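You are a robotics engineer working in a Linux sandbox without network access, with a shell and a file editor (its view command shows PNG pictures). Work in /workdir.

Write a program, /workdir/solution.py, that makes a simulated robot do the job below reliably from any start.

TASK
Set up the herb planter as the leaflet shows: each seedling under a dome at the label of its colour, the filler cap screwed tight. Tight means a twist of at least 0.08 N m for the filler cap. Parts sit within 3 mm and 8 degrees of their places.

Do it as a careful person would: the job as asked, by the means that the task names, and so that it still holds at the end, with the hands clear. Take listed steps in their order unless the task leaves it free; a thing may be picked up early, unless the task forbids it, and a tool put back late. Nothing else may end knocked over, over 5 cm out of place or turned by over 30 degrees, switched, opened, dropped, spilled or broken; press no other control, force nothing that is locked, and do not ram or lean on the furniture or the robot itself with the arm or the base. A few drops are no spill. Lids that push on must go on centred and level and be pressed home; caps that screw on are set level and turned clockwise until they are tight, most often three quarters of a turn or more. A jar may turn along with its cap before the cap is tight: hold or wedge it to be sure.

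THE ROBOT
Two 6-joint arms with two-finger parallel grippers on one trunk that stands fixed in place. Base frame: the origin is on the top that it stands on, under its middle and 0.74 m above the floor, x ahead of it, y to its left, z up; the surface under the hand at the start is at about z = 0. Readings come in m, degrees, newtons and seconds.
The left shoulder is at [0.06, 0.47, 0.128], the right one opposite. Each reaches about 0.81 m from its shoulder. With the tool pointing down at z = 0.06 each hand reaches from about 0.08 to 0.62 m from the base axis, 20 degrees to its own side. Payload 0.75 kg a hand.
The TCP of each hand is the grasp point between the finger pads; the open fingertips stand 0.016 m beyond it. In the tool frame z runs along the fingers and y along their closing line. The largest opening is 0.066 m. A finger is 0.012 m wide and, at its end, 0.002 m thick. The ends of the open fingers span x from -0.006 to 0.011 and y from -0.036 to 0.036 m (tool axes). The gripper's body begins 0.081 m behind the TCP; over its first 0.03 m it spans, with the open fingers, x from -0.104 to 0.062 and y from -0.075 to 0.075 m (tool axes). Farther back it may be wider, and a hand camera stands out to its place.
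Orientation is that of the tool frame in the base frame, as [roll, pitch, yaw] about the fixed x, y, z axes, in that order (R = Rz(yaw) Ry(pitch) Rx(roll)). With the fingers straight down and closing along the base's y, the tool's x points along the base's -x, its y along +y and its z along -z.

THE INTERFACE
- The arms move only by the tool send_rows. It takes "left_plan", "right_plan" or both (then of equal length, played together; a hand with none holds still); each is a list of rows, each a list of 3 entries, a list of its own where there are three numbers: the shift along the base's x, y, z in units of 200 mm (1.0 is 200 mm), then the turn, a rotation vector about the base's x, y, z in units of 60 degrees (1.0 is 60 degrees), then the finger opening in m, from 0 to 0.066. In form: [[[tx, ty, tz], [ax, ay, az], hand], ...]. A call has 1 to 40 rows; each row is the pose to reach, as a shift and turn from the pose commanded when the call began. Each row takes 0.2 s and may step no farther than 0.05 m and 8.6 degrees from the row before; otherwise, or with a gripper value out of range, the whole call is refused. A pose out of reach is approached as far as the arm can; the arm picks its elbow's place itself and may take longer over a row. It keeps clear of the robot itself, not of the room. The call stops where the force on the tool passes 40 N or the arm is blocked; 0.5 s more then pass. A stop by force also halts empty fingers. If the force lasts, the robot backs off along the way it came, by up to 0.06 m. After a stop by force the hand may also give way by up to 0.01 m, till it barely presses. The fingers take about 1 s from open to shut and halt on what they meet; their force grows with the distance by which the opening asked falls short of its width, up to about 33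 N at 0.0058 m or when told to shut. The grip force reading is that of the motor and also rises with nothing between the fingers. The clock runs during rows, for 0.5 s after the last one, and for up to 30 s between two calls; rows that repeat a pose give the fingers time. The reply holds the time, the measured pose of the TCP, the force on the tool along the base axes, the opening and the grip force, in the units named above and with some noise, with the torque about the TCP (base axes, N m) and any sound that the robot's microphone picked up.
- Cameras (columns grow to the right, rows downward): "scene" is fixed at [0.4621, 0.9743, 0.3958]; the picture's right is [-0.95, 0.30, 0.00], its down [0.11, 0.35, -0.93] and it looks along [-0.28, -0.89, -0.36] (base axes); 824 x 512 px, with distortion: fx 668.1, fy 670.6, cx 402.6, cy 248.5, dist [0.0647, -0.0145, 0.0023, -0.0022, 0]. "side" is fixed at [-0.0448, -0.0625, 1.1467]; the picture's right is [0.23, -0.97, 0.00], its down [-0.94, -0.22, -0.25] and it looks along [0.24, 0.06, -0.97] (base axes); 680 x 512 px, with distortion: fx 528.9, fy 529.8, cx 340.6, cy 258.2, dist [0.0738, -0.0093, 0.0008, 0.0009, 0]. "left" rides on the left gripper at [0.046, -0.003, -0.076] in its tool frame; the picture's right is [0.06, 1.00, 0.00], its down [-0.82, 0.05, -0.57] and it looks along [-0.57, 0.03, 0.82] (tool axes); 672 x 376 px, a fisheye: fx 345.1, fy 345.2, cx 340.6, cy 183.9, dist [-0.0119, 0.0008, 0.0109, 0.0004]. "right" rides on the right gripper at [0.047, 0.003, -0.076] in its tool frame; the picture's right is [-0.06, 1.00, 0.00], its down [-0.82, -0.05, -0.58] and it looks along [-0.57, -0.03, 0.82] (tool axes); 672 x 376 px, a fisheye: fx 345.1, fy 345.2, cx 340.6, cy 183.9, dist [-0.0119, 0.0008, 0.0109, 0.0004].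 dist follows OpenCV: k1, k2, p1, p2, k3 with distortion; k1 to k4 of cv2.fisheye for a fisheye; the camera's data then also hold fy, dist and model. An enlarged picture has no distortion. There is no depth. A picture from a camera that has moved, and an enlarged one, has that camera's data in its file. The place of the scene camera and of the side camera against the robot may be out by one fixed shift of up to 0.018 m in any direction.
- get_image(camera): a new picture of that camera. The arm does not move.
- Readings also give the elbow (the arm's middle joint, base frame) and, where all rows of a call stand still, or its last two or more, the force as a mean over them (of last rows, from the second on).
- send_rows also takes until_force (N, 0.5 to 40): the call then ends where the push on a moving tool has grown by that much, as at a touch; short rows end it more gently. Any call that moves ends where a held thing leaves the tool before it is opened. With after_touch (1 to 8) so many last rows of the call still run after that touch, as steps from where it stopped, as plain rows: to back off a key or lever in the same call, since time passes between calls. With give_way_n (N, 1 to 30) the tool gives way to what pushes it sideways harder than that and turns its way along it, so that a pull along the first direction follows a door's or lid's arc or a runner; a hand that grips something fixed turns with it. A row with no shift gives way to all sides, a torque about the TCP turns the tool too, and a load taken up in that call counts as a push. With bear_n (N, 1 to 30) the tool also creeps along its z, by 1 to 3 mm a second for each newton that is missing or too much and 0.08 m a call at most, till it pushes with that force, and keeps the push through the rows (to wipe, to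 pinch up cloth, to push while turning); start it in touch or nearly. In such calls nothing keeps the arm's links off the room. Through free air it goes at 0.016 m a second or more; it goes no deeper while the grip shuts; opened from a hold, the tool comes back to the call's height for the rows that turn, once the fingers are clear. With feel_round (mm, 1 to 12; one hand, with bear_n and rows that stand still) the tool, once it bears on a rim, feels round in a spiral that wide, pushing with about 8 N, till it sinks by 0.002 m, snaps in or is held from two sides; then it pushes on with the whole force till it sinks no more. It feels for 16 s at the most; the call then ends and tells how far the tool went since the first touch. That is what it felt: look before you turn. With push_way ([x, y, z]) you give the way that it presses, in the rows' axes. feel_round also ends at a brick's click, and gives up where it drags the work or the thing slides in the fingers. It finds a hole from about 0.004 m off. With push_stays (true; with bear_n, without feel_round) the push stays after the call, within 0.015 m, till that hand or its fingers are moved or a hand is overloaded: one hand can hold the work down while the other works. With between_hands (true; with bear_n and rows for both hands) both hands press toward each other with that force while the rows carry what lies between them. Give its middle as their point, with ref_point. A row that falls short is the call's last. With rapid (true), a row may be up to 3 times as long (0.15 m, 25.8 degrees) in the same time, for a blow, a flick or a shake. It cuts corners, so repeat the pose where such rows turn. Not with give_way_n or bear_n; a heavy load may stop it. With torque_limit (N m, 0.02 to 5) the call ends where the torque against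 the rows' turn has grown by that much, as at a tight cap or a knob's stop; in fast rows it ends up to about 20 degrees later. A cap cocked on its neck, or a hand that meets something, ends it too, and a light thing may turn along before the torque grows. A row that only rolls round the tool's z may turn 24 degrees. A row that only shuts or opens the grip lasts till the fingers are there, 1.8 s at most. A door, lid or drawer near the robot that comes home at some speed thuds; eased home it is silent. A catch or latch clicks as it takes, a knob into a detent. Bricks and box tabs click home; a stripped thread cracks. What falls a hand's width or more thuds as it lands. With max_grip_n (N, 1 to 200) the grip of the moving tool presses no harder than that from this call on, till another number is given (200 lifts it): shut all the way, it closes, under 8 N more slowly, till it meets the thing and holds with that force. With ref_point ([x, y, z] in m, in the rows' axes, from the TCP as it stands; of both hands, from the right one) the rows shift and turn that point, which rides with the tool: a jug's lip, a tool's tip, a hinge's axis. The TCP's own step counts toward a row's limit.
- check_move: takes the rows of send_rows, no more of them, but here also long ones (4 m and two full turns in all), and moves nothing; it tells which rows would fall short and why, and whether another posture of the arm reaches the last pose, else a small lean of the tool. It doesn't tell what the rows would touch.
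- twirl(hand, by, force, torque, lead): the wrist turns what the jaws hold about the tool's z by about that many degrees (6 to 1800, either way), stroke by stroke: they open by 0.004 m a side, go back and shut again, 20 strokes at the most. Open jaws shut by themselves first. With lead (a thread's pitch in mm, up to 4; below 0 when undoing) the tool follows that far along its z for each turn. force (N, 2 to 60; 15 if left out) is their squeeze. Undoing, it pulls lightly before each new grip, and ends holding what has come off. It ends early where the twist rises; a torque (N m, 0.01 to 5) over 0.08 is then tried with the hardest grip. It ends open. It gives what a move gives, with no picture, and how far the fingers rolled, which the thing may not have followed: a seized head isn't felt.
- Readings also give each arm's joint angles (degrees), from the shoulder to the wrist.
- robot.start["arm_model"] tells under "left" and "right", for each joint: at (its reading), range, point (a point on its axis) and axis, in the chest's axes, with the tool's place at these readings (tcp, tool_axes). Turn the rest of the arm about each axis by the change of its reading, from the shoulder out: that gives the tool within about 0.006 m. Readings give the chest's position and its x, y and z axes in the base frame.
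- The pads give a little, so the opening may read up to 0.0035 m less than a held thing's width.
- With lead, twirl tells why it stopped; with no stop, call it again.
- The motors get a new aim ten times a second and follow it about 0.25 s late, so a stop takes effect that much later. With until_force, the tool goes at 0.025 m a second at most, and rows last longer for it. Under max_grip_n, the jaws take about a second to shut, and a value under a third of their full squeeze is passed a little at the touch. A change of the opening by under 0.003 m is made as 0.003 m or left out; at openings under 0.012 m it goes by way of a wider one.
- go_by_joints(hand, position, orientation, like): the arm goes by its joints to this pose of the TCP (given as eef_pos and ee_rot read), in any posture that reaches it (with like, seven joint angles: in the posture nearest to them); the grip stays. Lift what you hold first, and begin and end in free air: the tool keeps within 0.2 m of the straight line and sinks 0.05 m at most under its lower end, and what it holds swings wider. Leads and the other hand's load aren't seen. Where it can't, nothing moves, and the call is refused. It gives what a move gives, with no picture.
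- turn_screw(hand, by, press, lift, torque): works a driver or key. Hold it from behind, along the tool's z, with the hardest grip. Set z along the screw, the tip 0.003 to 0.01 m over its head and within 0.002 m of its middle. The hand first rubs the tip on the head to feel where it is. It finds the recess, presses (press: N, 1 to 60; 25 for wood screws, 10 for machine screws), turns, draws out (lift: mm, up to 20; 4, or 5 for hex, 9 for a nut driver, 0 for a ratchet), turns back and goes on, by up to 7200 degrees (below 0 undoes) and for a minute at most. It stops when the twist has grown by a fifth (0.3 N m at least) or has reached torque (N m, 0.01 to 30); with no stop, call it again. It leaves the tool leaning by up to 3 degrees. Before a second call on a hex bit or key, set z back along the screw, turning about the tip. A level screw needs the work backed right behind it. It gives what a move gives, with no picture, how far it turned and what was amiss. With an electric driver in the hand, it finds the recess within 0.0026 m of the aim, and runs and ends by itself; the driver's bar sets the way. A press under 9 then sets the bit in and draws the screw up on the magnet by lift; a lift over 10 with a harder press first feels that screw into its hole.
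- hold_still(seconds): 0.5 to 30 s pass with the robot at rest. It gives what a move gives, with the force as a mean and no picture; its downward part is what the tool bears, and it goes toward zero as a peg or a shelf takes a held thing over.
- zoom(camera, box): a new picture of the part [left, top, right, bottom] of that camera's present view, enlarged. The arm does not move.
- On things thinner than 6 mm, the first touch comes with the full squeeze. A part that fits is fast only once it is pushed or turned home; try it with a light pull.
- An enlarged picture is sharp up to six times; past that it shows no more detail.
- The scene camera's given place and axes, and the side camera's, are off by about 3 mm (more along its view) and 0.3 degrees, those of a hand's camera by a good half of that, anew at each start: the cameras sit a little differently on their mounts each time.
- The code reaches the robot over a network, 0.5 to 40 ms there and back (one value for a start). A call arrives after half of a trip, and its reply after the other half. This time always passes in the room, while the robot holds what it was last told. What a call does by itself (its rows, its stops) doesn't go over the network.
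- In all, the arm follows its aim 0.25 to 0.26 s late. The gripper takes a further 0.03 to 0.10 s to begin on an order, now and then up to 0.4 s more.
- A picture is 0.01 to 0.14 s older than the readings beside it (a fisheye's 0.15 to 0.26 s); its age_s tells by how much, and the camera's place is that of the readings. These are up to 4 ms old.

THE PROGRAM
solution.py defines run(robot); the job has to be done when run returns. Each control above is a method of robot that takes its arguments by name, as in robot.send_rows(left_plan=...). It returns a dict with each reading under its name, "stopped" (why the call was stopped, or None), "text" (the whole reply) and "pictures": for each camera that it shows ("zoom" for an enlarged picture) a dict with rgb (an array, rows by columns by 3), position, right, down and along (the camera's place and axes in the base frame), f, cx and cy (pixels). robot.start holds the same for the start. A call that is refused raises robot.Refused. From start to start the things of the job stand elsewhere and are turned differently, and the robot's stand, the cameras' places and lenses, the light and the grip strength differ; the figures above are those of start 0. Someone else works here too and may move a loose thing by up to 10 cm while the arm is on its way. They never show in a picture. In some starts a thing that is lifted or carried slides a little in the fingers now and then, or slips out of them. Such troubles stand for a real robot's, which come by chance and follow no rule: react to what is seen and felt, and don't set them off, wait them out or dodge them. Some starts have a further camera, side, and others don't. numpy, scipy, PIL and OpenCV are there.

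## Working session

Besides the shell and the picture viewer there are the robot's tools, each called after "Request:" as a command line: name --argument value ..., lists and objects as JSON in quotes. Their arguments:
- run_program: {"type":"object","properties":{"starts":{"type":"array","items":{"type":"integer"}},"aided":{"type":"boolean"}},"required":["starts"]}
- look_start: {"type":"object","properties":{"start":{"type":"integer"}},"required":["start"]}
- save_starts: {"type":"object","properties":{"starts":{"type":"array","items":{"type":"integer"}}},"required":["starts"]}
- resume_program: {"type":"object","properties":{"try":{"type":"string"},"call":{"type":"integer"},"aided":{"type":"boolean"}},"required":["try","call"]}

Start 0 reads:
t: 0.0
left_eef_pos: [0.3348, 0.4328, 0.313]
left_ee_rot: [179.9, -0.5, 180.0]
left_contact_force: [0.8, 0.0, 1.2]
left_ft_torque: [0.07, 0.05, 0.02]
left_grip_width: 0.0661
left_grasp_force: 0.1
left_joint angles: [7.8, -13.1, 0.0, 87.8, -0.1, 105.9, 7.6]
left_elbow: [0.0499, 0.4711, 0.4339]
right_eef_pos: [0.3956, -0.4695, 0.2042]
right_ee_rot: [-179.9, -0.7, -179.9]
right_contact_force: [-0.5, -0.8, -0.6]
right_ft_torque: [-0.04, -0.08, 0.02]
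right_grip_width: 0.0661
right_grasp_force: 0.1
right_joint angles: [0.1, -3.9, 0.0, 99.1, -0.1, 85.5, 0.0]
right_elbow: [0.099, -0.47, 0.4312]
chest position: [-0.0, -0.0001, 0.1279]
chest axes: [[1.0, 0.0, 0.0], [0.0, 1.0, 0.0], [0.0, 0.0, 1.0]]
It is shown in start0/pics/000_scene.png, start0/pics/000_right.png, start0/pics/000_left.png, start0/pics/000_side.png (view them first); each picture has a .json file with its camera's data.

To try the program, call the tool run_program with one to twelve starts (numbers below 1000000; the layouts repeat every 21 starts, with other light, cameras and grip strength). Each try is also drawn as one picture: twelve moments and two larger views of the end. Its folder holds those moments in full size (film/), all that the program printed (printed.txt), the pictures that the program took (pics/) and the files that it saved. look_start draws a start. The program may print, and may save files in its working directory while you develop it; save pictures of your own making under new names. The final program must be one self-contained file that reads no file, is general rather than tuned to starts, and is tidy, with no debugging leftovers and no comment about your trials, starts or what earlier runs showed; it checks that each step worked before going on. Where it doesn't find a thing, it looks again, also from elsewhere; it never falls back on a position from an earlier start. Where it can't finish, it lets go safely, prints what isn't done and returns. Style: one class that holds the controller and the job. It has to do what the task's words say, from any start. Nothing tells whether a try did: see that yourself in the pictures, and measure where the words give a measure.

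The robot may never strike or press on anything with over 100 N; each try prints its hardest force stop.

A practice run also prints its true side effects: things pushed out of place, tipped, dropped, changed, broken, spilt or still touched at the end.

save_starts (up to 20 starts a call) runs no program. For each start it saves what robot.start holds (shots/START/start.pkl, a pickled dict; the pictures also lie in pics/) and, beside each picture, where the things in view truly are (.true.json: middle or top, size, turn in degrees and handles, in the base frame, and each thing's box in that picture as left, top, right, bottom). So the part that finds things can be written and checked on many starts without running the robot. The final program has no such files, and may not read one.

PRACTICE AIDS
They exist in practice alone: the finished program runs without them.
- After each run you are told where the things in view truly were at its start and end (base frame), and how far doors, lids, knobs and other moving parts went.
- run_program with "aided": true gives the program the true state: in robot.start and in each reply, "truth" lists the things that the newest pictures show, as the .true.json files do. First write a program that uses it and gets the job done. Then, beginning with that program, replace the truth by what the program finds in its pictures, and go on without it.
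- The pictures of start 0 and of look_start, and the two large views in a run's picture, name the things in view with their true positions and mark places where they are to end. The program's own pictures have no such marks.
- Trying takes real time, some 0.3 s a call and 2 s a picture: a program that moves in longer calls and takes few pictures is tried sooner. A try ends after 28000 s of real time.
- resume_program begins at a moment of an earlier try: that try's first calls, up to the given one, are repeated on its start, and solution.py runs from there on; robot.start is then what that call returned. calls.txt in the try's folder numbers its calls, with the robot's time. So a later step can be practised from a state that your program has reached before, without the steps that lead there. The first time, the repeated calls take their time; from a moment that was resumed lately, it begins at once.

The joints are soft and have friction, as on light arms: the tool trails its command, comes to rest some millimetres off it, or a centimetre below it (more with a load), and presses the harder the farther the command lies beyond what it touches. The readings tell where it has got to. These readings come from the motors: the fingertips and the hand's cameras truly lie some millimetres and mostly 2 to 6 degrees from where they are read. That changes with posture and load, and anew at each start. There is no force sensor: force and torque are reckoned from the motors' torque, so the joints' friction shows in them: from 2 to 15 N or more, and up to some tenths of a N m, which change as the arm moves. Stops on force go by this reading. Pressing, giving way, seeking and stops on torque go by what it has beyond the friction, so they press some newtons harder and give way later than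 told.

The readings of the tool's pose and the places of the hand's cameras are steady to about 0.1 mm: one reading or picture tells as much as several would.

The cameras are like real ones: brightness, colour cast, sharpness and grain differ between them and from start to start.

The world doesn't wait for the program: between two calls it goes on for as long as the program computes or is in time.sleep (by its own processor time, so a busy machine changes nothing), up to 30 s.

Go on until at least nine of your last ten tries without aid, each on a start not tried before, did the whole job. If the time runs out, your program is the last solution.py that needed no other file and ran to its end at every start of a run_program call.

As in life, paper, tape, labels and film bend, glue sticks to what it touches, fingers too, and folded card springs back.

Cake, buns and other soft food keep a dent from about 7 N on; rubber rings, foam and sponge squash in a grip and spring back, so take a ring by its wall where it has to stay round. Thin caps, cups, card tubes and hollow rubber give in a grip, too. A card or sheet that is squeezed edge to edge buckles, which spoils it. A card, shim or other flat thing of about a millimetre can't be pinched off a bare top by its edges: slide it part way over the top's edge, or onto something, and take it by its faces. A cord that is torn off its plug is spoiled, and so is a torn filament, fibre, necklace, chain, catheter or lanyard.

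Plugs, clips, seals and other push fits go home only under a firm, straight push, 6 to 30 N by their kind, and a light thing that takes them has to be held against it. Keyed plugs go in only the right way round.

```bash
cd /workdir; ls -laR . | head -60; nproc; python3 -c "import cv2, numpy, scipy; print(cv2.__version__, numpy.__version__, scipy.__version__)"
```

```text
.:
total 16
drwxr-xr-x  4 agent agent 4096 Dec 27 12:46 .
drwxr-xr-x 22 root  root  4096 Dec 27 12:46 ..
drwxr-xr-x  2 agent agent 4096 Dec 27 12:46 pics
drwxr-xr-x  3 agent agent 4096 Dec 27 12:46 start0

./pics:
total 8
drwxr-xr-x 2 agent agent 4096 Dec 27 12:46 .
drwxr-xr-x 4 agent agent 4096 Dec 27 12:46 ..

./start0:
total 12
drwxr-xr-x 3 agent agent 4096 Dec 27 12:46 .
drwxr-xr-x 4 agent agent 4096 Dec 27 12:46 ..
drwxr-xr-x 2 agent agent 4096 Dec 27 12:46 pics

./start0/pics:
total 1700
drwxr-xr-x 2 agent agent   4096 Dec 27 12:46 .
drwxr-xr-x 3 agent agent   4096 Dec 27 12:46 ..
-rw-r--r-- 1 agent agent    273 Jan  1  1970 000_left.json
-rw-r--r-- 1 agent agent 362706 Jan  1  1970 000_left.png
-rw-r--r-- 1 agent agent    276 Jan  1  1970 000_right.json
-rw-r--r-- 1 agent agent 282613 Jan  1  1970 000_right.png
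-rw-r--r-- 1 agent agent    276 Jan  1  1970 000_scene.json
-rw-r--r-- 1 agent agent 532855 Jan  1  1970 000_scene.png
-rw-r--r-- 1 agent agent    277 Jan  1  1970 000_side.json
-rw-r--r-- 1 agent agent 531839 Jan  1  1970 000_side.png
2
4.12.0 2.3.5 1.16.1
```

View /workdir/start0/pics/000_scene.png

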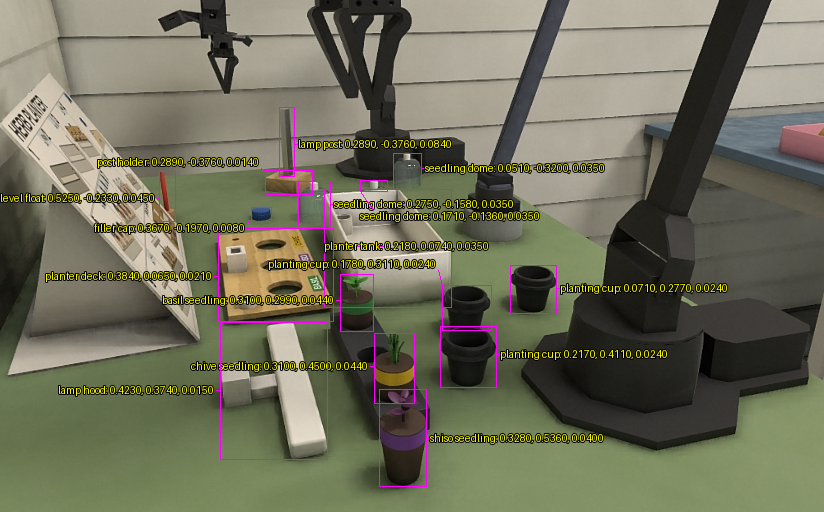

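View /workdir/start0/pics/000_side.png

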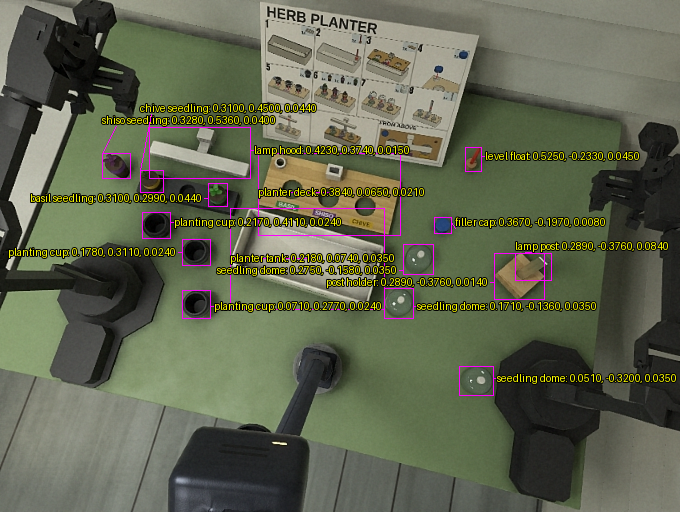

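View /workdir/start0/pics/000_left.png

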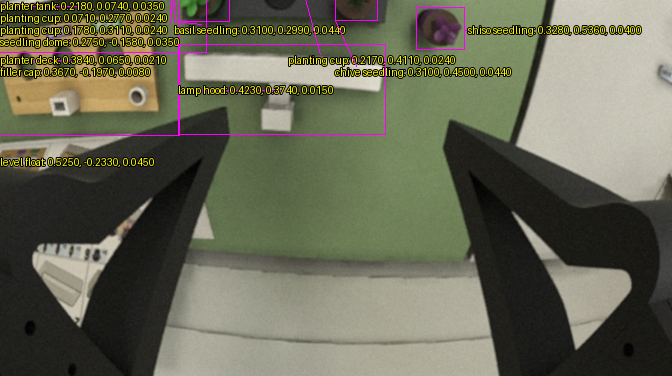

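View /workdir/start0/pics/000_right.png

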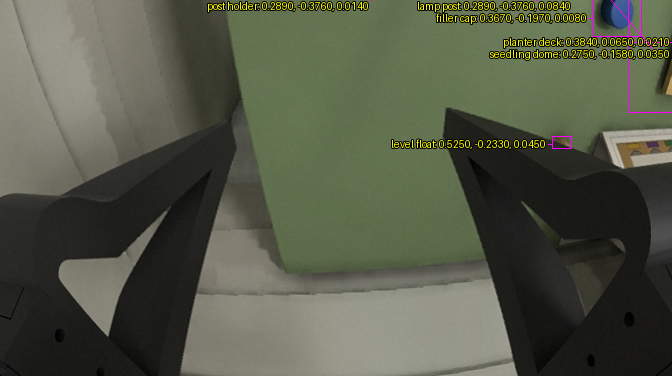

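Request:
save_starts --starts '[0,1,2,3,4,5,6,7,8,9,10,11,12,13,14,15,16,17,18,19]'

```text
shots/0: start.pkl, pics/000_scene.true.json, pics/000_right.true.json, pics/000_left.true.json, pics/000_side.true.json
shots/1: start.pkl, pics/000_scene.true.json, pics/000_right.true.json, pics/000_left.true.json, pics/000_side.true.json
shots/2: start.pkl, pics/000_scene.true.json, pics/000_right.true.json, pics/000_left.true.json, pics/000_side.true.json
shots/3: start.pkl, pics/000_scene.true.json, pics/000_right.true.json, pics/000_left.true.json, pics/000_side.true.json
shots/4: start.pkl, pics/000_scene.true.json, pics/000_right.true.json, pics/000_left.true.json, pics/000_side.true.json
shots/5: start.pkl, pics/000_scene.true.json, pics/000_right.true.json, pics/000_left.true.json, pics/000_side.true.json
shots/6: start.pkl, pics/000_scene.true.json, pics/000_right.true.json, pics/000_left.true.json, pics/000_side.true.json
shots/7: start.pkl, pics/000_scene.true.json, pics/000_right.true.json, pics/000_left.true.json, pics/000_side.true.json
shots/8: start.pkl, pics/000_scene.true.json, pics/000_right.true.json, pics/000_left.true.json, pics/000_side.true.json
shots/9: start.pkl, pics/000_scene.true.json, pics/000_right.true.json, pics/000_left.true.json, pics/000_side.true.json
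shots/10: start.pkl, pics/000_scene.true.json, pics/000_right.true.json, pics/000_left.true.json, pics/000_side.true.json
shots/11: start.pkl, pics/000_scene.true.json, pics/000_right.true.json, pics/000_left.true.json, pics/000_side.true.json
shots/12: start.pkl, pics/000_scene.true.json, pics/000_right.true.json, pics/000_left.true.json, pics/000_side.true.json
shots/13: start.pkl, pics/000_scene.true.json, pics/000_right.true.json, pics/000_left.true.json, pics/000_side.true.json
shots/14: start.pkl, pics/000_scene.true.json, pics/000_right.true.json, pics/000_left.true.json, pics/000_side.true.json
shots/15: start.pkl, pics/000_scene.true.json, pics/000_right.true.json, pics/000_left.true.json, pics/000_side.true.json
shots/16: start.pkl, pics/000_scene.true.json, pics/000_right.true.json, pics/000_left.true.json, pics/000_side.true.json
shots/17: start.pkl, pics/000_scene.true.json, pics/000_right.true.json, pics/000_left.true.json, pics/000_side.true.json
shots/18: start.pkl, pics/000_scene.true.json, pics/000_right.true.json, pics/000_left.true.json, pics/000_side.true.json
shots/19: start.pkl, pics/000_scene.true.json, pics/000_right.true.json, pics/000_left.true.json, pics/000_side.true.json
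```

```bash
cd /workdir; cat start0/pics/*.json; cat > solution.py <<'E'
import numpy as np, cv2, pickle
def run(robot):
    s=robot.start
    for k,v in s.items():
        if k!='pictures': print(k, v)
    for cam,box in (('side',[250,0,490,180]),('side',[255,10,375,100]),('side',[360,20,480,110]),('side',[255,70,375,160]),('side',[360,80,480,170]),('side',[220,140,410,300]),('side',[90,110,270,260]),('side',[400,130,570,330]),('scene',[200,160,470,330]),('scene',[200,260,570,500]),('scene',[140,90,440,240])):
        r=robot.zoom(camera=cam,box=box)
        print(r['text'])
        print({k:(v if k!='rgb' else v.shape) for k,v in r['pictures']['zoom'].items()})
E
```

```text
{"position": [0.2882, 0.4302, 0.3886], "right": [-0.0582, 0.9984, 0.0026], "down": [0.8226, 0.0464, 0.5668], "along": [0.5657, 0.035, -0.8239], "f": 345.1, "cx": 340.6, "cy": 183.9, "fy": 345.2, "dist": [-0.0119, 0.0008, 0.0109, 0.0004], "model": "fisheye", "age_s": 0.229}{"position": [0.3493, -0.4671, 0.2806], "right": [0.0597, 0.9982, -0.0026], "down": [0.8238, -0.0478, 0.5648], "along": [0.5637, -0.036, -0.8252], "f": 345.1, "cx": 340.6, "cy": 183.9, "fy": 345.2, "dist": [-0.0119, 0.0008, 0.0109, 0.0004], "model": "fisheye", "age_s": 0.242}{"position": [0.4621, 0.9743, 0.3958], "right": [-0.9537, 0.3009, 0.0], "down": [0.1092, 0.346, -0.9319], "along": [-0.2804, -0.8887, -0.3628], "f": 668.1, "cx": 402.6, "cy": 248.5, "fy": 670.6, "dist": [0.0647, -0.0145, 0.0023, -0.0022, 0], "model": "radial", "age_s": 0.029}{"position": [-0.0448, -0.0625, 1.1467], "right": [0.2266, -0.974, 0.0], "down": [-0.9434, -0.2195, -0.2486], "along": [0.2421, 0.0563, -0.9686], "f": 528.9, "cx": 340.6, "cy": 258.2, "fy": 529.8, "dist": [0.0738, -0.0093, 0.0008, 0.0009, 0], "model": "radial", "age_s": 0.028}
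```

Request:
run_program --starts '[0]' --aided true

```text
start 0: the program ran to its end; ended at 0 s after 11 calls; force stops 0; side effects: none; picture: runs/002_start0/film.png
truly, at the start (base frame, m): planter tank middle [0.218, 0.074, 0.035], turned -94.0 degrees; level float middle [0.525, -0.233, 0.045], turned 39.0 degrees; planter deck middle [0.384, 0.065, 0.021], turned -91.0 degrees; planting cup middle [0.071, 0.277, 0.024], turned -131.0 degrees; basil seedling middle [0.31, 0.299, 0.044], turned -90.0 degrees; seedling dome middle [0.275, -0.158, 0.035], turned -106.0 degrees; planting cup middle [0.178, 0.311, 0.024], turned 155.0 degrees; shiso seedling middle [0.328, 0.536, 0.04], turned -144.0 degrees; seedling dome middle [0.171, -0.136, 0.035], turned -81.0 degrees; planting cup middle [0.217, 0.411, 0.024], turned 12.0 degrees; chive seedling middle [0.31, 0.45, 0.044], turned -136.0 degrees; seedling dome middle [0.051, -0.32, 0.035], turned -74.0 degrees; lamp post middle [0.289, -0.376, 0.084], turned -126.0 degrees; lamp hood middle [0.423, 0.374, 0.015], turned -91.0 degrees; filler cap middle [0.367, -0.197, 0.008], turned -136.0 degrees; post holder middle [0.289, -0.376, 0.014], turned -126.0 degrees
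truly, at the end (base frame, m): planter tank middle [0.218, 0.074, 0.035], turned -94.0 degrees; level float middle [0.525, -0.233, 0.045], turned 39.0 degrees; planter deck middle [0.384, 0.065, 0.021], turned -91.0 degrees; planting cup middle [0.071, 0.277, 0.024], turned -131.0 degrees; basil seedling middle [0.31, 0.299, 0.044], turned -90.0 degrees; seedling dome middle [0.275, -0.158, 0.035], turned -106.0 degrees; planting cup middle [0.178, 0.311, 0.024], turned 155.0 degrees; shiso seedling middle [0.328, 0.536, 0.04], turned -144.0 degrees; seedling dome middle [0.171, -0.136, 0.035], turned -81.0 degrees; planting cup middle [0.217, 0.411, 0.024], turned 12.0 degrees; chive seedling middle [0.31, 0.45, 0.044], turned -136.0 degrees; seedling dome middle [0.051, -0.32, 0.035], turned -74.0 degrees; lamp post middle [0.289, -0.376, 0.084], turned -126.0 degrees; lamp hood middle [0.423, 0.374, 0.015], turned -91.0 degrees; filler cap middle [0.367, -0.197, 0.008], turned -136.0 degrees; post holder middle [0.289, -0.376, 0.014], turned -126.0 degrees
09.3, 'cy': 1347.5, 'age_s': 0.028, 'rgb': (513, 680, 3)}
5.69 times; it has an f, cx and cy of its own
{'position': array([-0.0448, -0.0625,  1.1467]), 'right': array([ 0.2266, -0.974 ,  0.    ]), 'down': array([-0.9434, -0.2195, -0.2486]), 'along': array([ 0.2421,  0.0563, -0.9686]), 'f': 3007.7, 'cx': 485.0, 'cy': 1064.2, 'age_s': 0.024, 'rgb': (513, 680, 3)}
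5.71 times; it has an f, cx and cy of its own
{'position': array([-0.0448, -0.0625,  1.1467]), 'right': array([ 0.2266, -0.974 ,  0.    ]), 'down': array([-0.9434, -0.2195, -0.2486]), 'along': array([ 0.2421,  0.0563, -0.9686]), 'f': 3017.7, 'cx': -109.4, 'cy': 1009.8, 'age_s': 0.044, 'rgb': (513, 680, 3)}
3.22 times; it has an f, cx and cy of its own
{'position': array([-0.0448, -0.0625,  1.1467]), 'right': array([ 0.2266, -0.974 ,  0.    ]), 'down': array([-0.9434, -0.2195, -0.2486]), 'along': array([ 0.2421,  0.0563, -0.9686]), 'f': 1704.5, 'cx': 422.0, 'cy': 378.9, 'age_s': 0.041, 'rgb': (513, 680, 3)}
3.45 times; it has an f, cx and cy of its own
{'position': array([-0.0448, -0.0625,  1.1467]), 'right': array([ 0.2266, -0.974 ,  0.    ]), 'down': array([-0.9434, -0.2195, -0.2486]), 'along': array([ 0.2421,  0.0563, -0.9686]), 'f': 1823.7, 'cx': 886.9, 'cy': 507.1, 'age_s': 0.037, 'rgb': (513, 680, 3)}
2.58 times; it has an f, cx and cy of its own
{'position': array([-0.0448, -0.0625,  1.1467]), 'right': array([ 0.2266, -0.974 ,  0.    ]), 'down': array([-0.9434, -0.2195, -0.2486]), 'along': array([ 0.2421,  0.0563, -0.9686]), 'f': 1365.1, 'cx': -28.2, 'cy': 328.6, 'age_s': 0.034, 'rgb': (513, 680, 3)}
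3.02 times; it has an f, cx and cy of its own
{'position': array([0.4621, 0.9743, 0.3958]), 'right': array([-0.9537,  0.3009,  0.    ]), 'down': array([ 0.1092,  0.346 , -0.9319]), 'along': array([-0.2804, -0.8887, -0.3628]), 'f': 2017.8, 'cx': 613.8, 'cy': 266.3, 'age_s': 0.041, 'rgb': (511, 824, 3)}
2.16 times; it has an f, cx and cy of its own
{'position': array([0.4621, 0.9743, 0.3958]), 'right': array([-0.9537,  0.3009,  0.    ]), 'down': array([ 0.1092,  0.346 , -0.9319]), 'along': array([-0.2804, -0.8887, -0.3628]), 'f': 1443.6, 'cx': 448.6, 'cy': -24.5, 'age_s': 0.037, 'rgb': (511, 824, 3)}
2.77 times; it has an f, cx and cy of its own
{'position': array([0.4621, 0.9743, 0.3958]), 'right': array([-0.9537,  0.3009,  0.    ]), 'down': array([ 0.1092,  0.346 , -0.9319]), 'along': array([-0.2804, -0.8887, -0.3628]), 'f': 1853.9, 'cx': 720.0, 'cy': 485.8, 'age_s': 0.044, 'rgb': (511, 824, 3)}
```

```bash
cd /workdir; ls runs runs/*/ runs/*/pics; cat runs/002_start0/printed.txt | cut -c1-3000 | head -60; cat shots/0/pics/000_side.true.json
```

```text
runs:
002_start0

runs/002_start0/:
calls.txt
film
film.png
pics
printed.txt
solution.py

runs/002_start0/pics:
000_left.json
000_left.png
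000_right.json
000_right.png
000_scene.json
000_scene.png
000_side.json
000_side.png
001_zoom.json
001_zoom.png
002_zoom.json
002_zoom.png
003_zoom.json
003_zoom.png
004_zoom.json
004_zoom.png
005_zoom.json
005_zoom.png
006_zoom.json
006_zoom.png
007_zoom.json
007_zoom.png
008_zoom.json
008_zoom.png
009_zoom.json
009_zoom.png
010_zoom.json
010_zoom.png
011_zoom.json
011_zoom.png
stopped None
text t: 0.0
left_eef_pos: [0.3348, 0.4328, 0.313]
left_ee_rot: [179.9, -0.5, 180.0]
left_contact_force: [0.8, 0.0, 1.2]
left_ft_torque: [0.07, 0.05, 0.02]
left_grip_width: 0.0661
left_grasp_force: 0.1
left_joint angles: [7.8, -13.1, 0.0, 87.8, -0.1, 105.9, 7.6]
left_elbow: [0.0499, 0.4711, 0.4339]
right_eef_pos: [0.3956, -0.4695, 0.2042]
right_ee_rot: [-179.9, -0.7, -179.9]
right_contact_force: [-0.5, -0.8, -0.6]
right_ft_torque: [-0.04, -0.08, 0.02]
right_grip_width: 0.0661
right_grasp_force: 0.1
right_joint angles: [0.1, -3.9, 0.0, 99.1, -0.1, 85.5, 0.0]
right_elbow: [0.099, -0.47, 0.4312]
chest position: [-0.0, -0.0001, 0.1279]
chest axes: [[1.0, 0.0, 0.0], [0.0, 1.0, 0.0], [0.0, 0.0, 1.0]]
t 0.0
left_eef_pos [0.3348, 0.4328, 0.313]
left_ee_rot [179.9, -0.5, 180.0]
left_contact_force [0.8, 0.0, 1.2]
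left_ft_torque [0.07, 0.05, 0.02]
left_grip_width 0.0661
left_grasp_force 0.1
left_joint angles [7.8, -13.1, 0.0, 87.8, -0.1, 105.9, 7.6]
left_elbow [0.0499, 0.4711, 0.4339]
right_eef_pos [0.3956, -0.4695, 0.2042]
right_ee_rot [-179.9, -0.7, -179.9]
right_contact_force [-0.5, -0.8, -0.6]
right_ft_torque [-0.04, -0.08, 0.02]
right_grip_width 0.0661
right_grasp_force 0.1
right_joint angles [0.1, -3.9, 0.0, 99.1, -0.1, 85.5, 0.0]
right_elbow [0.099, -0.47, 0.4312]
chest position [-0.0, -0.0001, 0.1279]
chest axes [[1.0, 0.0, 0.0], [0.0, 1.0, 0.0], [0.0, 0.0, 1.0]]
truth [{'name': 'planter tank', 'centre': [0.218, 0.074, 0.035], 'size': [0.3, 0.13, 0.07], 'yaw': -94.0, 'tilt': 0, 'foot_top_z': [0.0, 0.07]}, {'name': 'level float', 'centre': [0.525, -0.233, 0.045], 'size': [0.024, 0.024, 0.089], 'yaw': 39.0, 'tilt': 0, 'foot_top_z': [0.0, 0.089]}, {'name': 'planter deck', 'centre': [0.384, 0.065, 0.021], 'size': [0.3, 0.13, 0.042], 'yaw': -91.0, 'tilt': 0, 'foot_top_z': [0.0, 0.042]}, {'name': 'planting cup', 'centre': [0.071, 0.277, 0.024], 'size': [0.058, 0.058, 0.048], 'yaw': -131.0, 'tilt': 0, 'foot_top_z': [0.0, 0.048]}, {'name': 'basil seedling', 'centre': [0.31, 0.299, 0.044], 'size': [0.038, 0.038, 0.079], 'yaw': -90.0, 'tilt': 0, 'foot_top_z': [0.004, 0.083]}, {'name': 'seedling dome', 'centre': [0.275, -0.158, 0.035], 'size': [0.058, 0.058, 0.069], 'yaw': -106.0, 'tilt': 0, 'foot_top_z': [0.0, 0.069]}, {'name': 'planting cup', 'centre': [0.178, 0.311, 0.024], 'size': [0.058, 0.058, 0.048], 'yaw': 155.0, 'tilt': 0, 'foot_top_z': [0.0, 0.048]}, {'name': 'shiso seedling', 'centre': [0.328, 0.536, 0.04], 'size': [0.038, 0.038, 0.079], 'yaw': -144.0, 'tilt': 0, 'foot_top_z': [0.0, 0.079]}, {'name': 'seedling dome', 'centre': [0.171, -0.136, 0.035], 'size': [0.058, 0.058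, 0.069], 'yaw': -81.0, 'tilt': 0, 'foot_top_z': [0.0, 0.069]}, {'name': 'planting cup', 'centre': [0.217, 0.411, 0.024], 'size': [0.058, 0.058, 0.048], 'yaw': 12.0, 'tilt': 0, 'foot_top_z': [0.0, 0.048]}, {'name': 'chive seedling', 'centre': [0.31, 0.45, 0.044], 'size': [0.038, 0.038, 0.08], 'yaw': -136.0, 'tilt': 0, 'foot_top_z': [0.004, 0.084]}, {'name': 'seedling dome', 'centre': [0.051, -0.32, 0.035], 'size': [0.058, 0.058, 0.069], 'yaw': -74.0, 'tilt': 0, 'foot_top_z': [0.0, 0.069]}, {'name': 'lamp post', 'centre': [0.289, -0.376, 0.084], 'size': [0.02, 0.012, 0.16], 'yaw': -126.0, 'tilt': 0, 'foot_top_z': [0.004, 0.164]}, {'name': 'lamp hood', 'centre': [0.423, 0.374, 0.015], 'size': [0.23, 0.085, 0.03], 'yaw': -91.0, 'tilt': 0, 'foot_top_z': [0.0, 0.03]}, {'name': 'filler cap', 'centre': [0.367, -0.197, 0.008], 'size': [0.034, 0.034, 0.016], 'yaw': -136.0, 'tilt': 0, 'foot_top_z': [0.0, 0.016]}, {'name': 'post holder', 'centre': [0.289, -0.376, 0.014], 'size': [0.07, 0.07, 0.028], 'yaw': -126.0, 'tilt': 0, 'foot_top_z': [0.0, 0.028]}]
arm_model {'left': {'at': [7.75, -13.09, 0.0, 87.82, -0.06, 105.87, 7.64], 'range': [[-175.0, 175.0], [-104.0, 70.0], [0.0, 0.0], [2.0, 178.0], [-175.0, 175.0], [-105.0, 126.0], [-175.0, 175.0]], 'point': [[0.06, 0.47, -0.048], [0.06, 0.47, 0.0], [0.06, 0.47, 0.0], [0.0502, 0.4713, 0.3057], [0.2413, 0.4453, 0.3584], [0.3369, 0.4323, 0.3848], [0.3358, 0.4326, 0.28]], 'axis': [[0.0, 0.0, -1.0], [0.1349, 0.9909, 0.0], [0.0, 0.0, 0.0], [0.1349, 0.9909, 0.0], [-0.9559, 0.1301, -0.2634], [0.1346, 0.9909, 0.0009], [0.0102, -0.0023, 0.9999]], 'slides': [False, False, False, False, False, False, False], 'tcp': [0.3349, 0.4328, 0.185], 'tool_axes': [[-1.0, 0.0008, 0.0094], [0.0008, 1.0, 0.0023], [-0.0094, 0.0023, -1.0]]}, 'right': {'at': [0.1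, -3.86, 0.0, 99.11, -0.1, 85.48, 0.01], 'range': [[-175.0, 175.0], [-104.0, 70.0], [0.0, 0.0], [2.0, 178.0], [-175.0, 175.0], [-105.0, 126.0], [-175.0, 175.0]], 'point': [[0.06, -0.47, -0.048], [0.06, -0.47, 0.0], [0.06, -0.47, 0.0], [0.0992, -0.4699, 0.3034], [0.2984, -0.4696, 0.2851], [0.3979, -0.4694, 0.2759], [0.3966, -0.4696, 0.1712]], 'axis': [[0.0, 0.0, 1.0], [-0.0017, 1.0, 0.0], [0.0, 0.0, 0.0], [-0.0017, 1.0, 0.0], [0.9958, 0.0017, -0.0915], [-0.0019, 1.0, -0.0017], [-0.0127, -0.0017, -0.9999]], 'slides': [False, False, False, False, False, False, False], 'tcp': [0.3955, -0.4698, 0.0762], 'tool_axes': [[-0.9999, -0.001, 0.0119], [-0.001, 1.0, -0.0017], [-0.0119, -0.0017, -0.9999]]}}
2.85 times; it has an f, cx and cy of its own
{'position': array([-0.0448, -0.0625,  1.1467]), 'right': array([ 0.2266, -0.974 ,  0.    ]), 'down': array([-0.9434, -0.2195, -0.2486]), 'along': array([ 0.2421,  0.0563, -0.9686]), 'f': 1507.9, 'cx': 257.4, 'cy': 725.2, 'age_s': 0.048, 'rgb': (513, 680, 3)}
5.71 times; it has an f, cx and cy of its own
{'position': array([-0.0448, -0.0625,  1.1467]), 'right': array([ 0.2266, -0.974 ,  0.    ]), 'down': array([-0.9434, -0.2195, -0.2486]), 'along': array([ 0.2421,  0.0563, -0.9686]), 'f': 3019.7, 'cx': 485.1, 'cy': 1401.4, 'age_s': 0.021, 'rgb': (513, 680, 3)}
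5.72 times; it has an f, cx and cy of its own
{'position': array([-0.0448, -0.0625,  1.1467]), 'right': array([ 0.2266, -0.974 ,  0.    ]), 'down': array([-0.9434, -0.2195, -0.2486]), 'along': array([ 0.2421,  0.0563, -0.9686]), 'f': 3027.8, 'cx': -109.3, 'cy': 1347.5, 'age_s': 0.028, 'rgb': (513, 680, 3)}
5.69 times; it has an f, cx and cy of its own
{'position': array([-0.0448, -0.0625,  1.1467]), 'right': array([ 0.2266, -0.974 ,  0.    ]), 'down': array([-0.9434, -0.2195, -0.2486]), 'along': array([ 0.2421,  0.0563, -0.9686]), 'f': 3007.7, 'cx': 485.0, 'cy': 1064.2, 'age_s': 0.024, 'rgb': (513, 680, 3)}
5.71 times; it has an f, cx and cy of its own
{'position': array([-0.0448, -0.0625,  1.1467]), 'right': array([ 0.2266, -0.974 ,  0.    ]), 'down': array([-0.9434, -0.2195, -0.2486]), 'along': array([ 0.2421,  0.0563, -0.9686]), 'f': 3017.7, 'cx': -109.4, 'cy': 1009.8, 'age_s': 0.044, 'rgb': (513, 680, 3)}
3.22 times; it has an f, cx and cy of its own
{'position': array([-0.0448, -0.0625,  1.1467]), 'right': array([ 0.2266, -0.974 ,  0.    ]), 'down': array([-0.9434, -0.2195, -0.2486]), 'along': array([ 0.2421,  0.0563, -0.9686]), 'f': 1704.5, 'cx': 422.0, 'cy': 378.9, 'age_s': 0.041, 'rgb': (513, 680, 3)}
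3.45 times; it has an f, cx and cy of its own
{'position': array([-0.0448, -0.0625,  1.1467]), 'right': array([ 0.2266, -0.974 ,  0.    ]), 'down': array([-0.9434, -0.2195, -0.2486]), 'along': array([ 0.2421,  0.0563, -0.9686]), 'f': 1823.7, 'cx': 886.9, 'cy': 507.1, 'age_s': 0.037, 'rgb': (513, 680, 3)}
2.58 times; it has an f, cx and cy of its own
{'position': array([-0.0448, -0.0625,  1.1467]), 'right': array([ 0.2266, -0.974 ,  0.    ]), 'down': array([-0.9434, -0.2195, -0.2486]), 'along': array([ 0.2421,  0.0563, -0.9686]), 'f': 1365.1, 'cx': -28.2, 'cy': 328.6, 'age_s': 0.034, 'rgb': (513, 680, 3)}
3.02 times; it has an f, cx and cy of its own
{'position': array([0.4621, 0.9743, 0.3958]), 'right': array([-0.9537,  0.3009,  0.    ]), 'down': array([ 0.1092,  0.346 , -0.9319]), 'along': array([-0.2804, -0.8887, -0.3628]), 'f': 2017.8, 'cx': 613.8, 'cy': 266.3, 'age_s': 0.041, 'rgb': (511, 824, 3)}
2.16 times; it has an f, cx and cy of its own
{"time_s": 0.0, "things": [{"name": "planter tank", "centre": [0.218, 0.074, 0.035], "size": [0.3, 0.13, 0.07], "yaw": -94.0, "tilt": 0, "foot_top_z": [0.0, 0.07], "box": [230, 208, 384, 309]}, {"name": "level float", "centre": [0.525, -0.233, 0.045], "size": [0.024, 0.024, 0.089], "yaw": 39.0, "tilt": 0, "foot_top_z": [0.0, 0.089], "box": [465, 147, 481, 171]}, {"name": "planter deck", "centre": [0.384, 0.065, 0.021], "size": [0.3, 0.13, 0.042], "yaw": -91.0, "tilt": 0, "foot_top_z": [0.0, 0.042], "box": [258, 153, 400, 235]}, {"name": "planting cup", "centre": [0.071, 0.277, 0.024], "size": [0.058, 0.058, 0.048], "yaw": -131.0, "tilt": 0, "foot_top_z": [0.0, 0.048], "box": [182, 290, 210, 318]}, {"name": "basil seedling", "centre": [0.31, 0.299, 0.044], "size": [0.038, 0.038, 0.079], "yaw": -90.0, "tilt": 0, "foot_top_z": [0.004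, 0.083], "box": [208, 183, 227, 206]}, {"name": "seedling dome", "centre": [0.275, -0.158, 0.035], "size": [0.058, 0.058, 0.069], "yaw": -106.0, "tilt": 0, "foot_top_z": [0.0, 0.069], "box": [403, 244, 433, 274]}, {"name": "planting cup", "centre": [0.178, 0.311, 0.024], "size": [0.058, 0.058, 0.048], "yaw": 155.0, "tilt": 0, "foot_top_z": [0.0, 0.048], "box": [182, 239, 210, 265]}, {"name": "shiso seedling", "centre": [0.328, 0.536, 0.04], "size": [0.038, 0.038, 0.079], "yaw": -144.0, "tilt": 0, "foot_top_z": [0.0, 0.079], "box": [102, 153, 130, 178]}, {"name": "seedling dome", "centre": [0.171, -0.136, 0.035], "size": [0.058, 0.058, 0.069], "yaw": -81.0, "tilt": 0, "foot_top_z": [0.0, 0.069], "box": [384, 288, 413, 318]}, {"name": "planting cup", "centre": [0.217, 0.411, 0.024], "size": [0.058, 0.058, 0.048], "yaw": 12.0, "tilt": 0, "foot_top_z": [0.0, 0.048], "box": [142, 212, 170, 238]}, {"name": "chive seedling", "centre": [0.31, 0.45, 0.044], "size": [0.038, 0.038, 0.08], "yaw": -136.0, "tilt": 0, "foot_top_z": [0.004, 0.084], "box": [140, 170, 163, 192]}, {"name": "seedling dome", "centre": [0.051, -0.32, 0.035], "size": [0.058, 0.058, 0.069], "yaw": -74.0, "tilt": 0, "foot_top_z": [0.0, 0.069], "box": [459, 366, 493, 395]}, {"name": "lamp post", "centre": [0.289, -0.376, 0.084], "size": [0.02, 0.012, 0.16], "yaw": -126.0, "tilt": 0, "foot_top_z": [0.004, 0.164], "box": [515, 253, 551, 280]}, {"name": "lamp hood", "centre": [0.423, 0.374, 0.015], "size": [0.23, 0.085, 0.03], "yaw": -91.0, "tilt": 0, "foot_top_z": [0.0, 0.03], "box": [149, 127, 250, 178]}, {"name": "filler cap", "centre": [0.367, -0.197, 0.008], "size": [0.034, 0.034, 0.016], "yaw": -136.0, "tilt": 0, "foot_top_z": [0.0, 0.016], "box": [434, 217, 451, 233]}, {"name": "post holder", "centre": [0.289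, -0.376, 0.014], "size": [0.07, 0.07, 0.028], "yaw": -126.0, "tilt": 0, "foot_top_z": [0.0, 0.028], "box": [494, 253, 544, 299]}]}
```

View /workdir/runs/002_start0/pics/001_zoom.png

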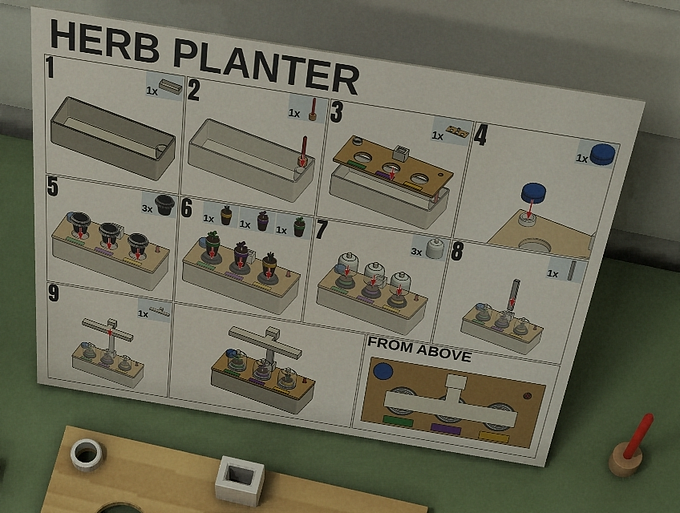

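```bash
cd /workdir; mkdir -p tmp; cat > mont.py <<'E'
import sys, cv2, numpy as np
def mont(files, out, cols=2, scale=1.0):
    ims=[cv2.imread(f) if isinstance(f,str) else f for f in files]
    if scale!=1: ims=[cv2.resize(i,None,fx=scale,fy=scale,interpolation=cv2.INTER_AREA if scale<1 else cv2.INTER_CUBIC) for i in ims]
    h=max(i.shape[0] for i in ims); w=max(i.shape[1] for i in ims)
    rows=(len(ims)+cols-1)//cols
    M=np.zeros((rows*h,cols*w,3),np.uint8)
    for k,i in enumerate(ims):
        M[k//cols*h:k//cols*h+i.shape[0],k%cols*w:k%cols*w+i.shape[1]]=i
    cv2.imwrite(out,M)
if __name__=='__main__':
    mont(sys.argv[4:],sys.argv[1],int(sys.argv[2]),float(sys.argv[3]))
E
P=runs/002_start0/pics; python3 mont.py tmp/a.png 2 1 $P/002_zoom.png $P/003_zoom.png $P/004_zoom.png $P/005_zoom.png;  python3 mont.py tmp/b.png 2 1 $P/006_zoom.png $P/007_zoom.png $P/008_zoom.png $P/009_zoom.png $P/010_zoom.png $P/011_zoom.png
```

```text
(no output)
```

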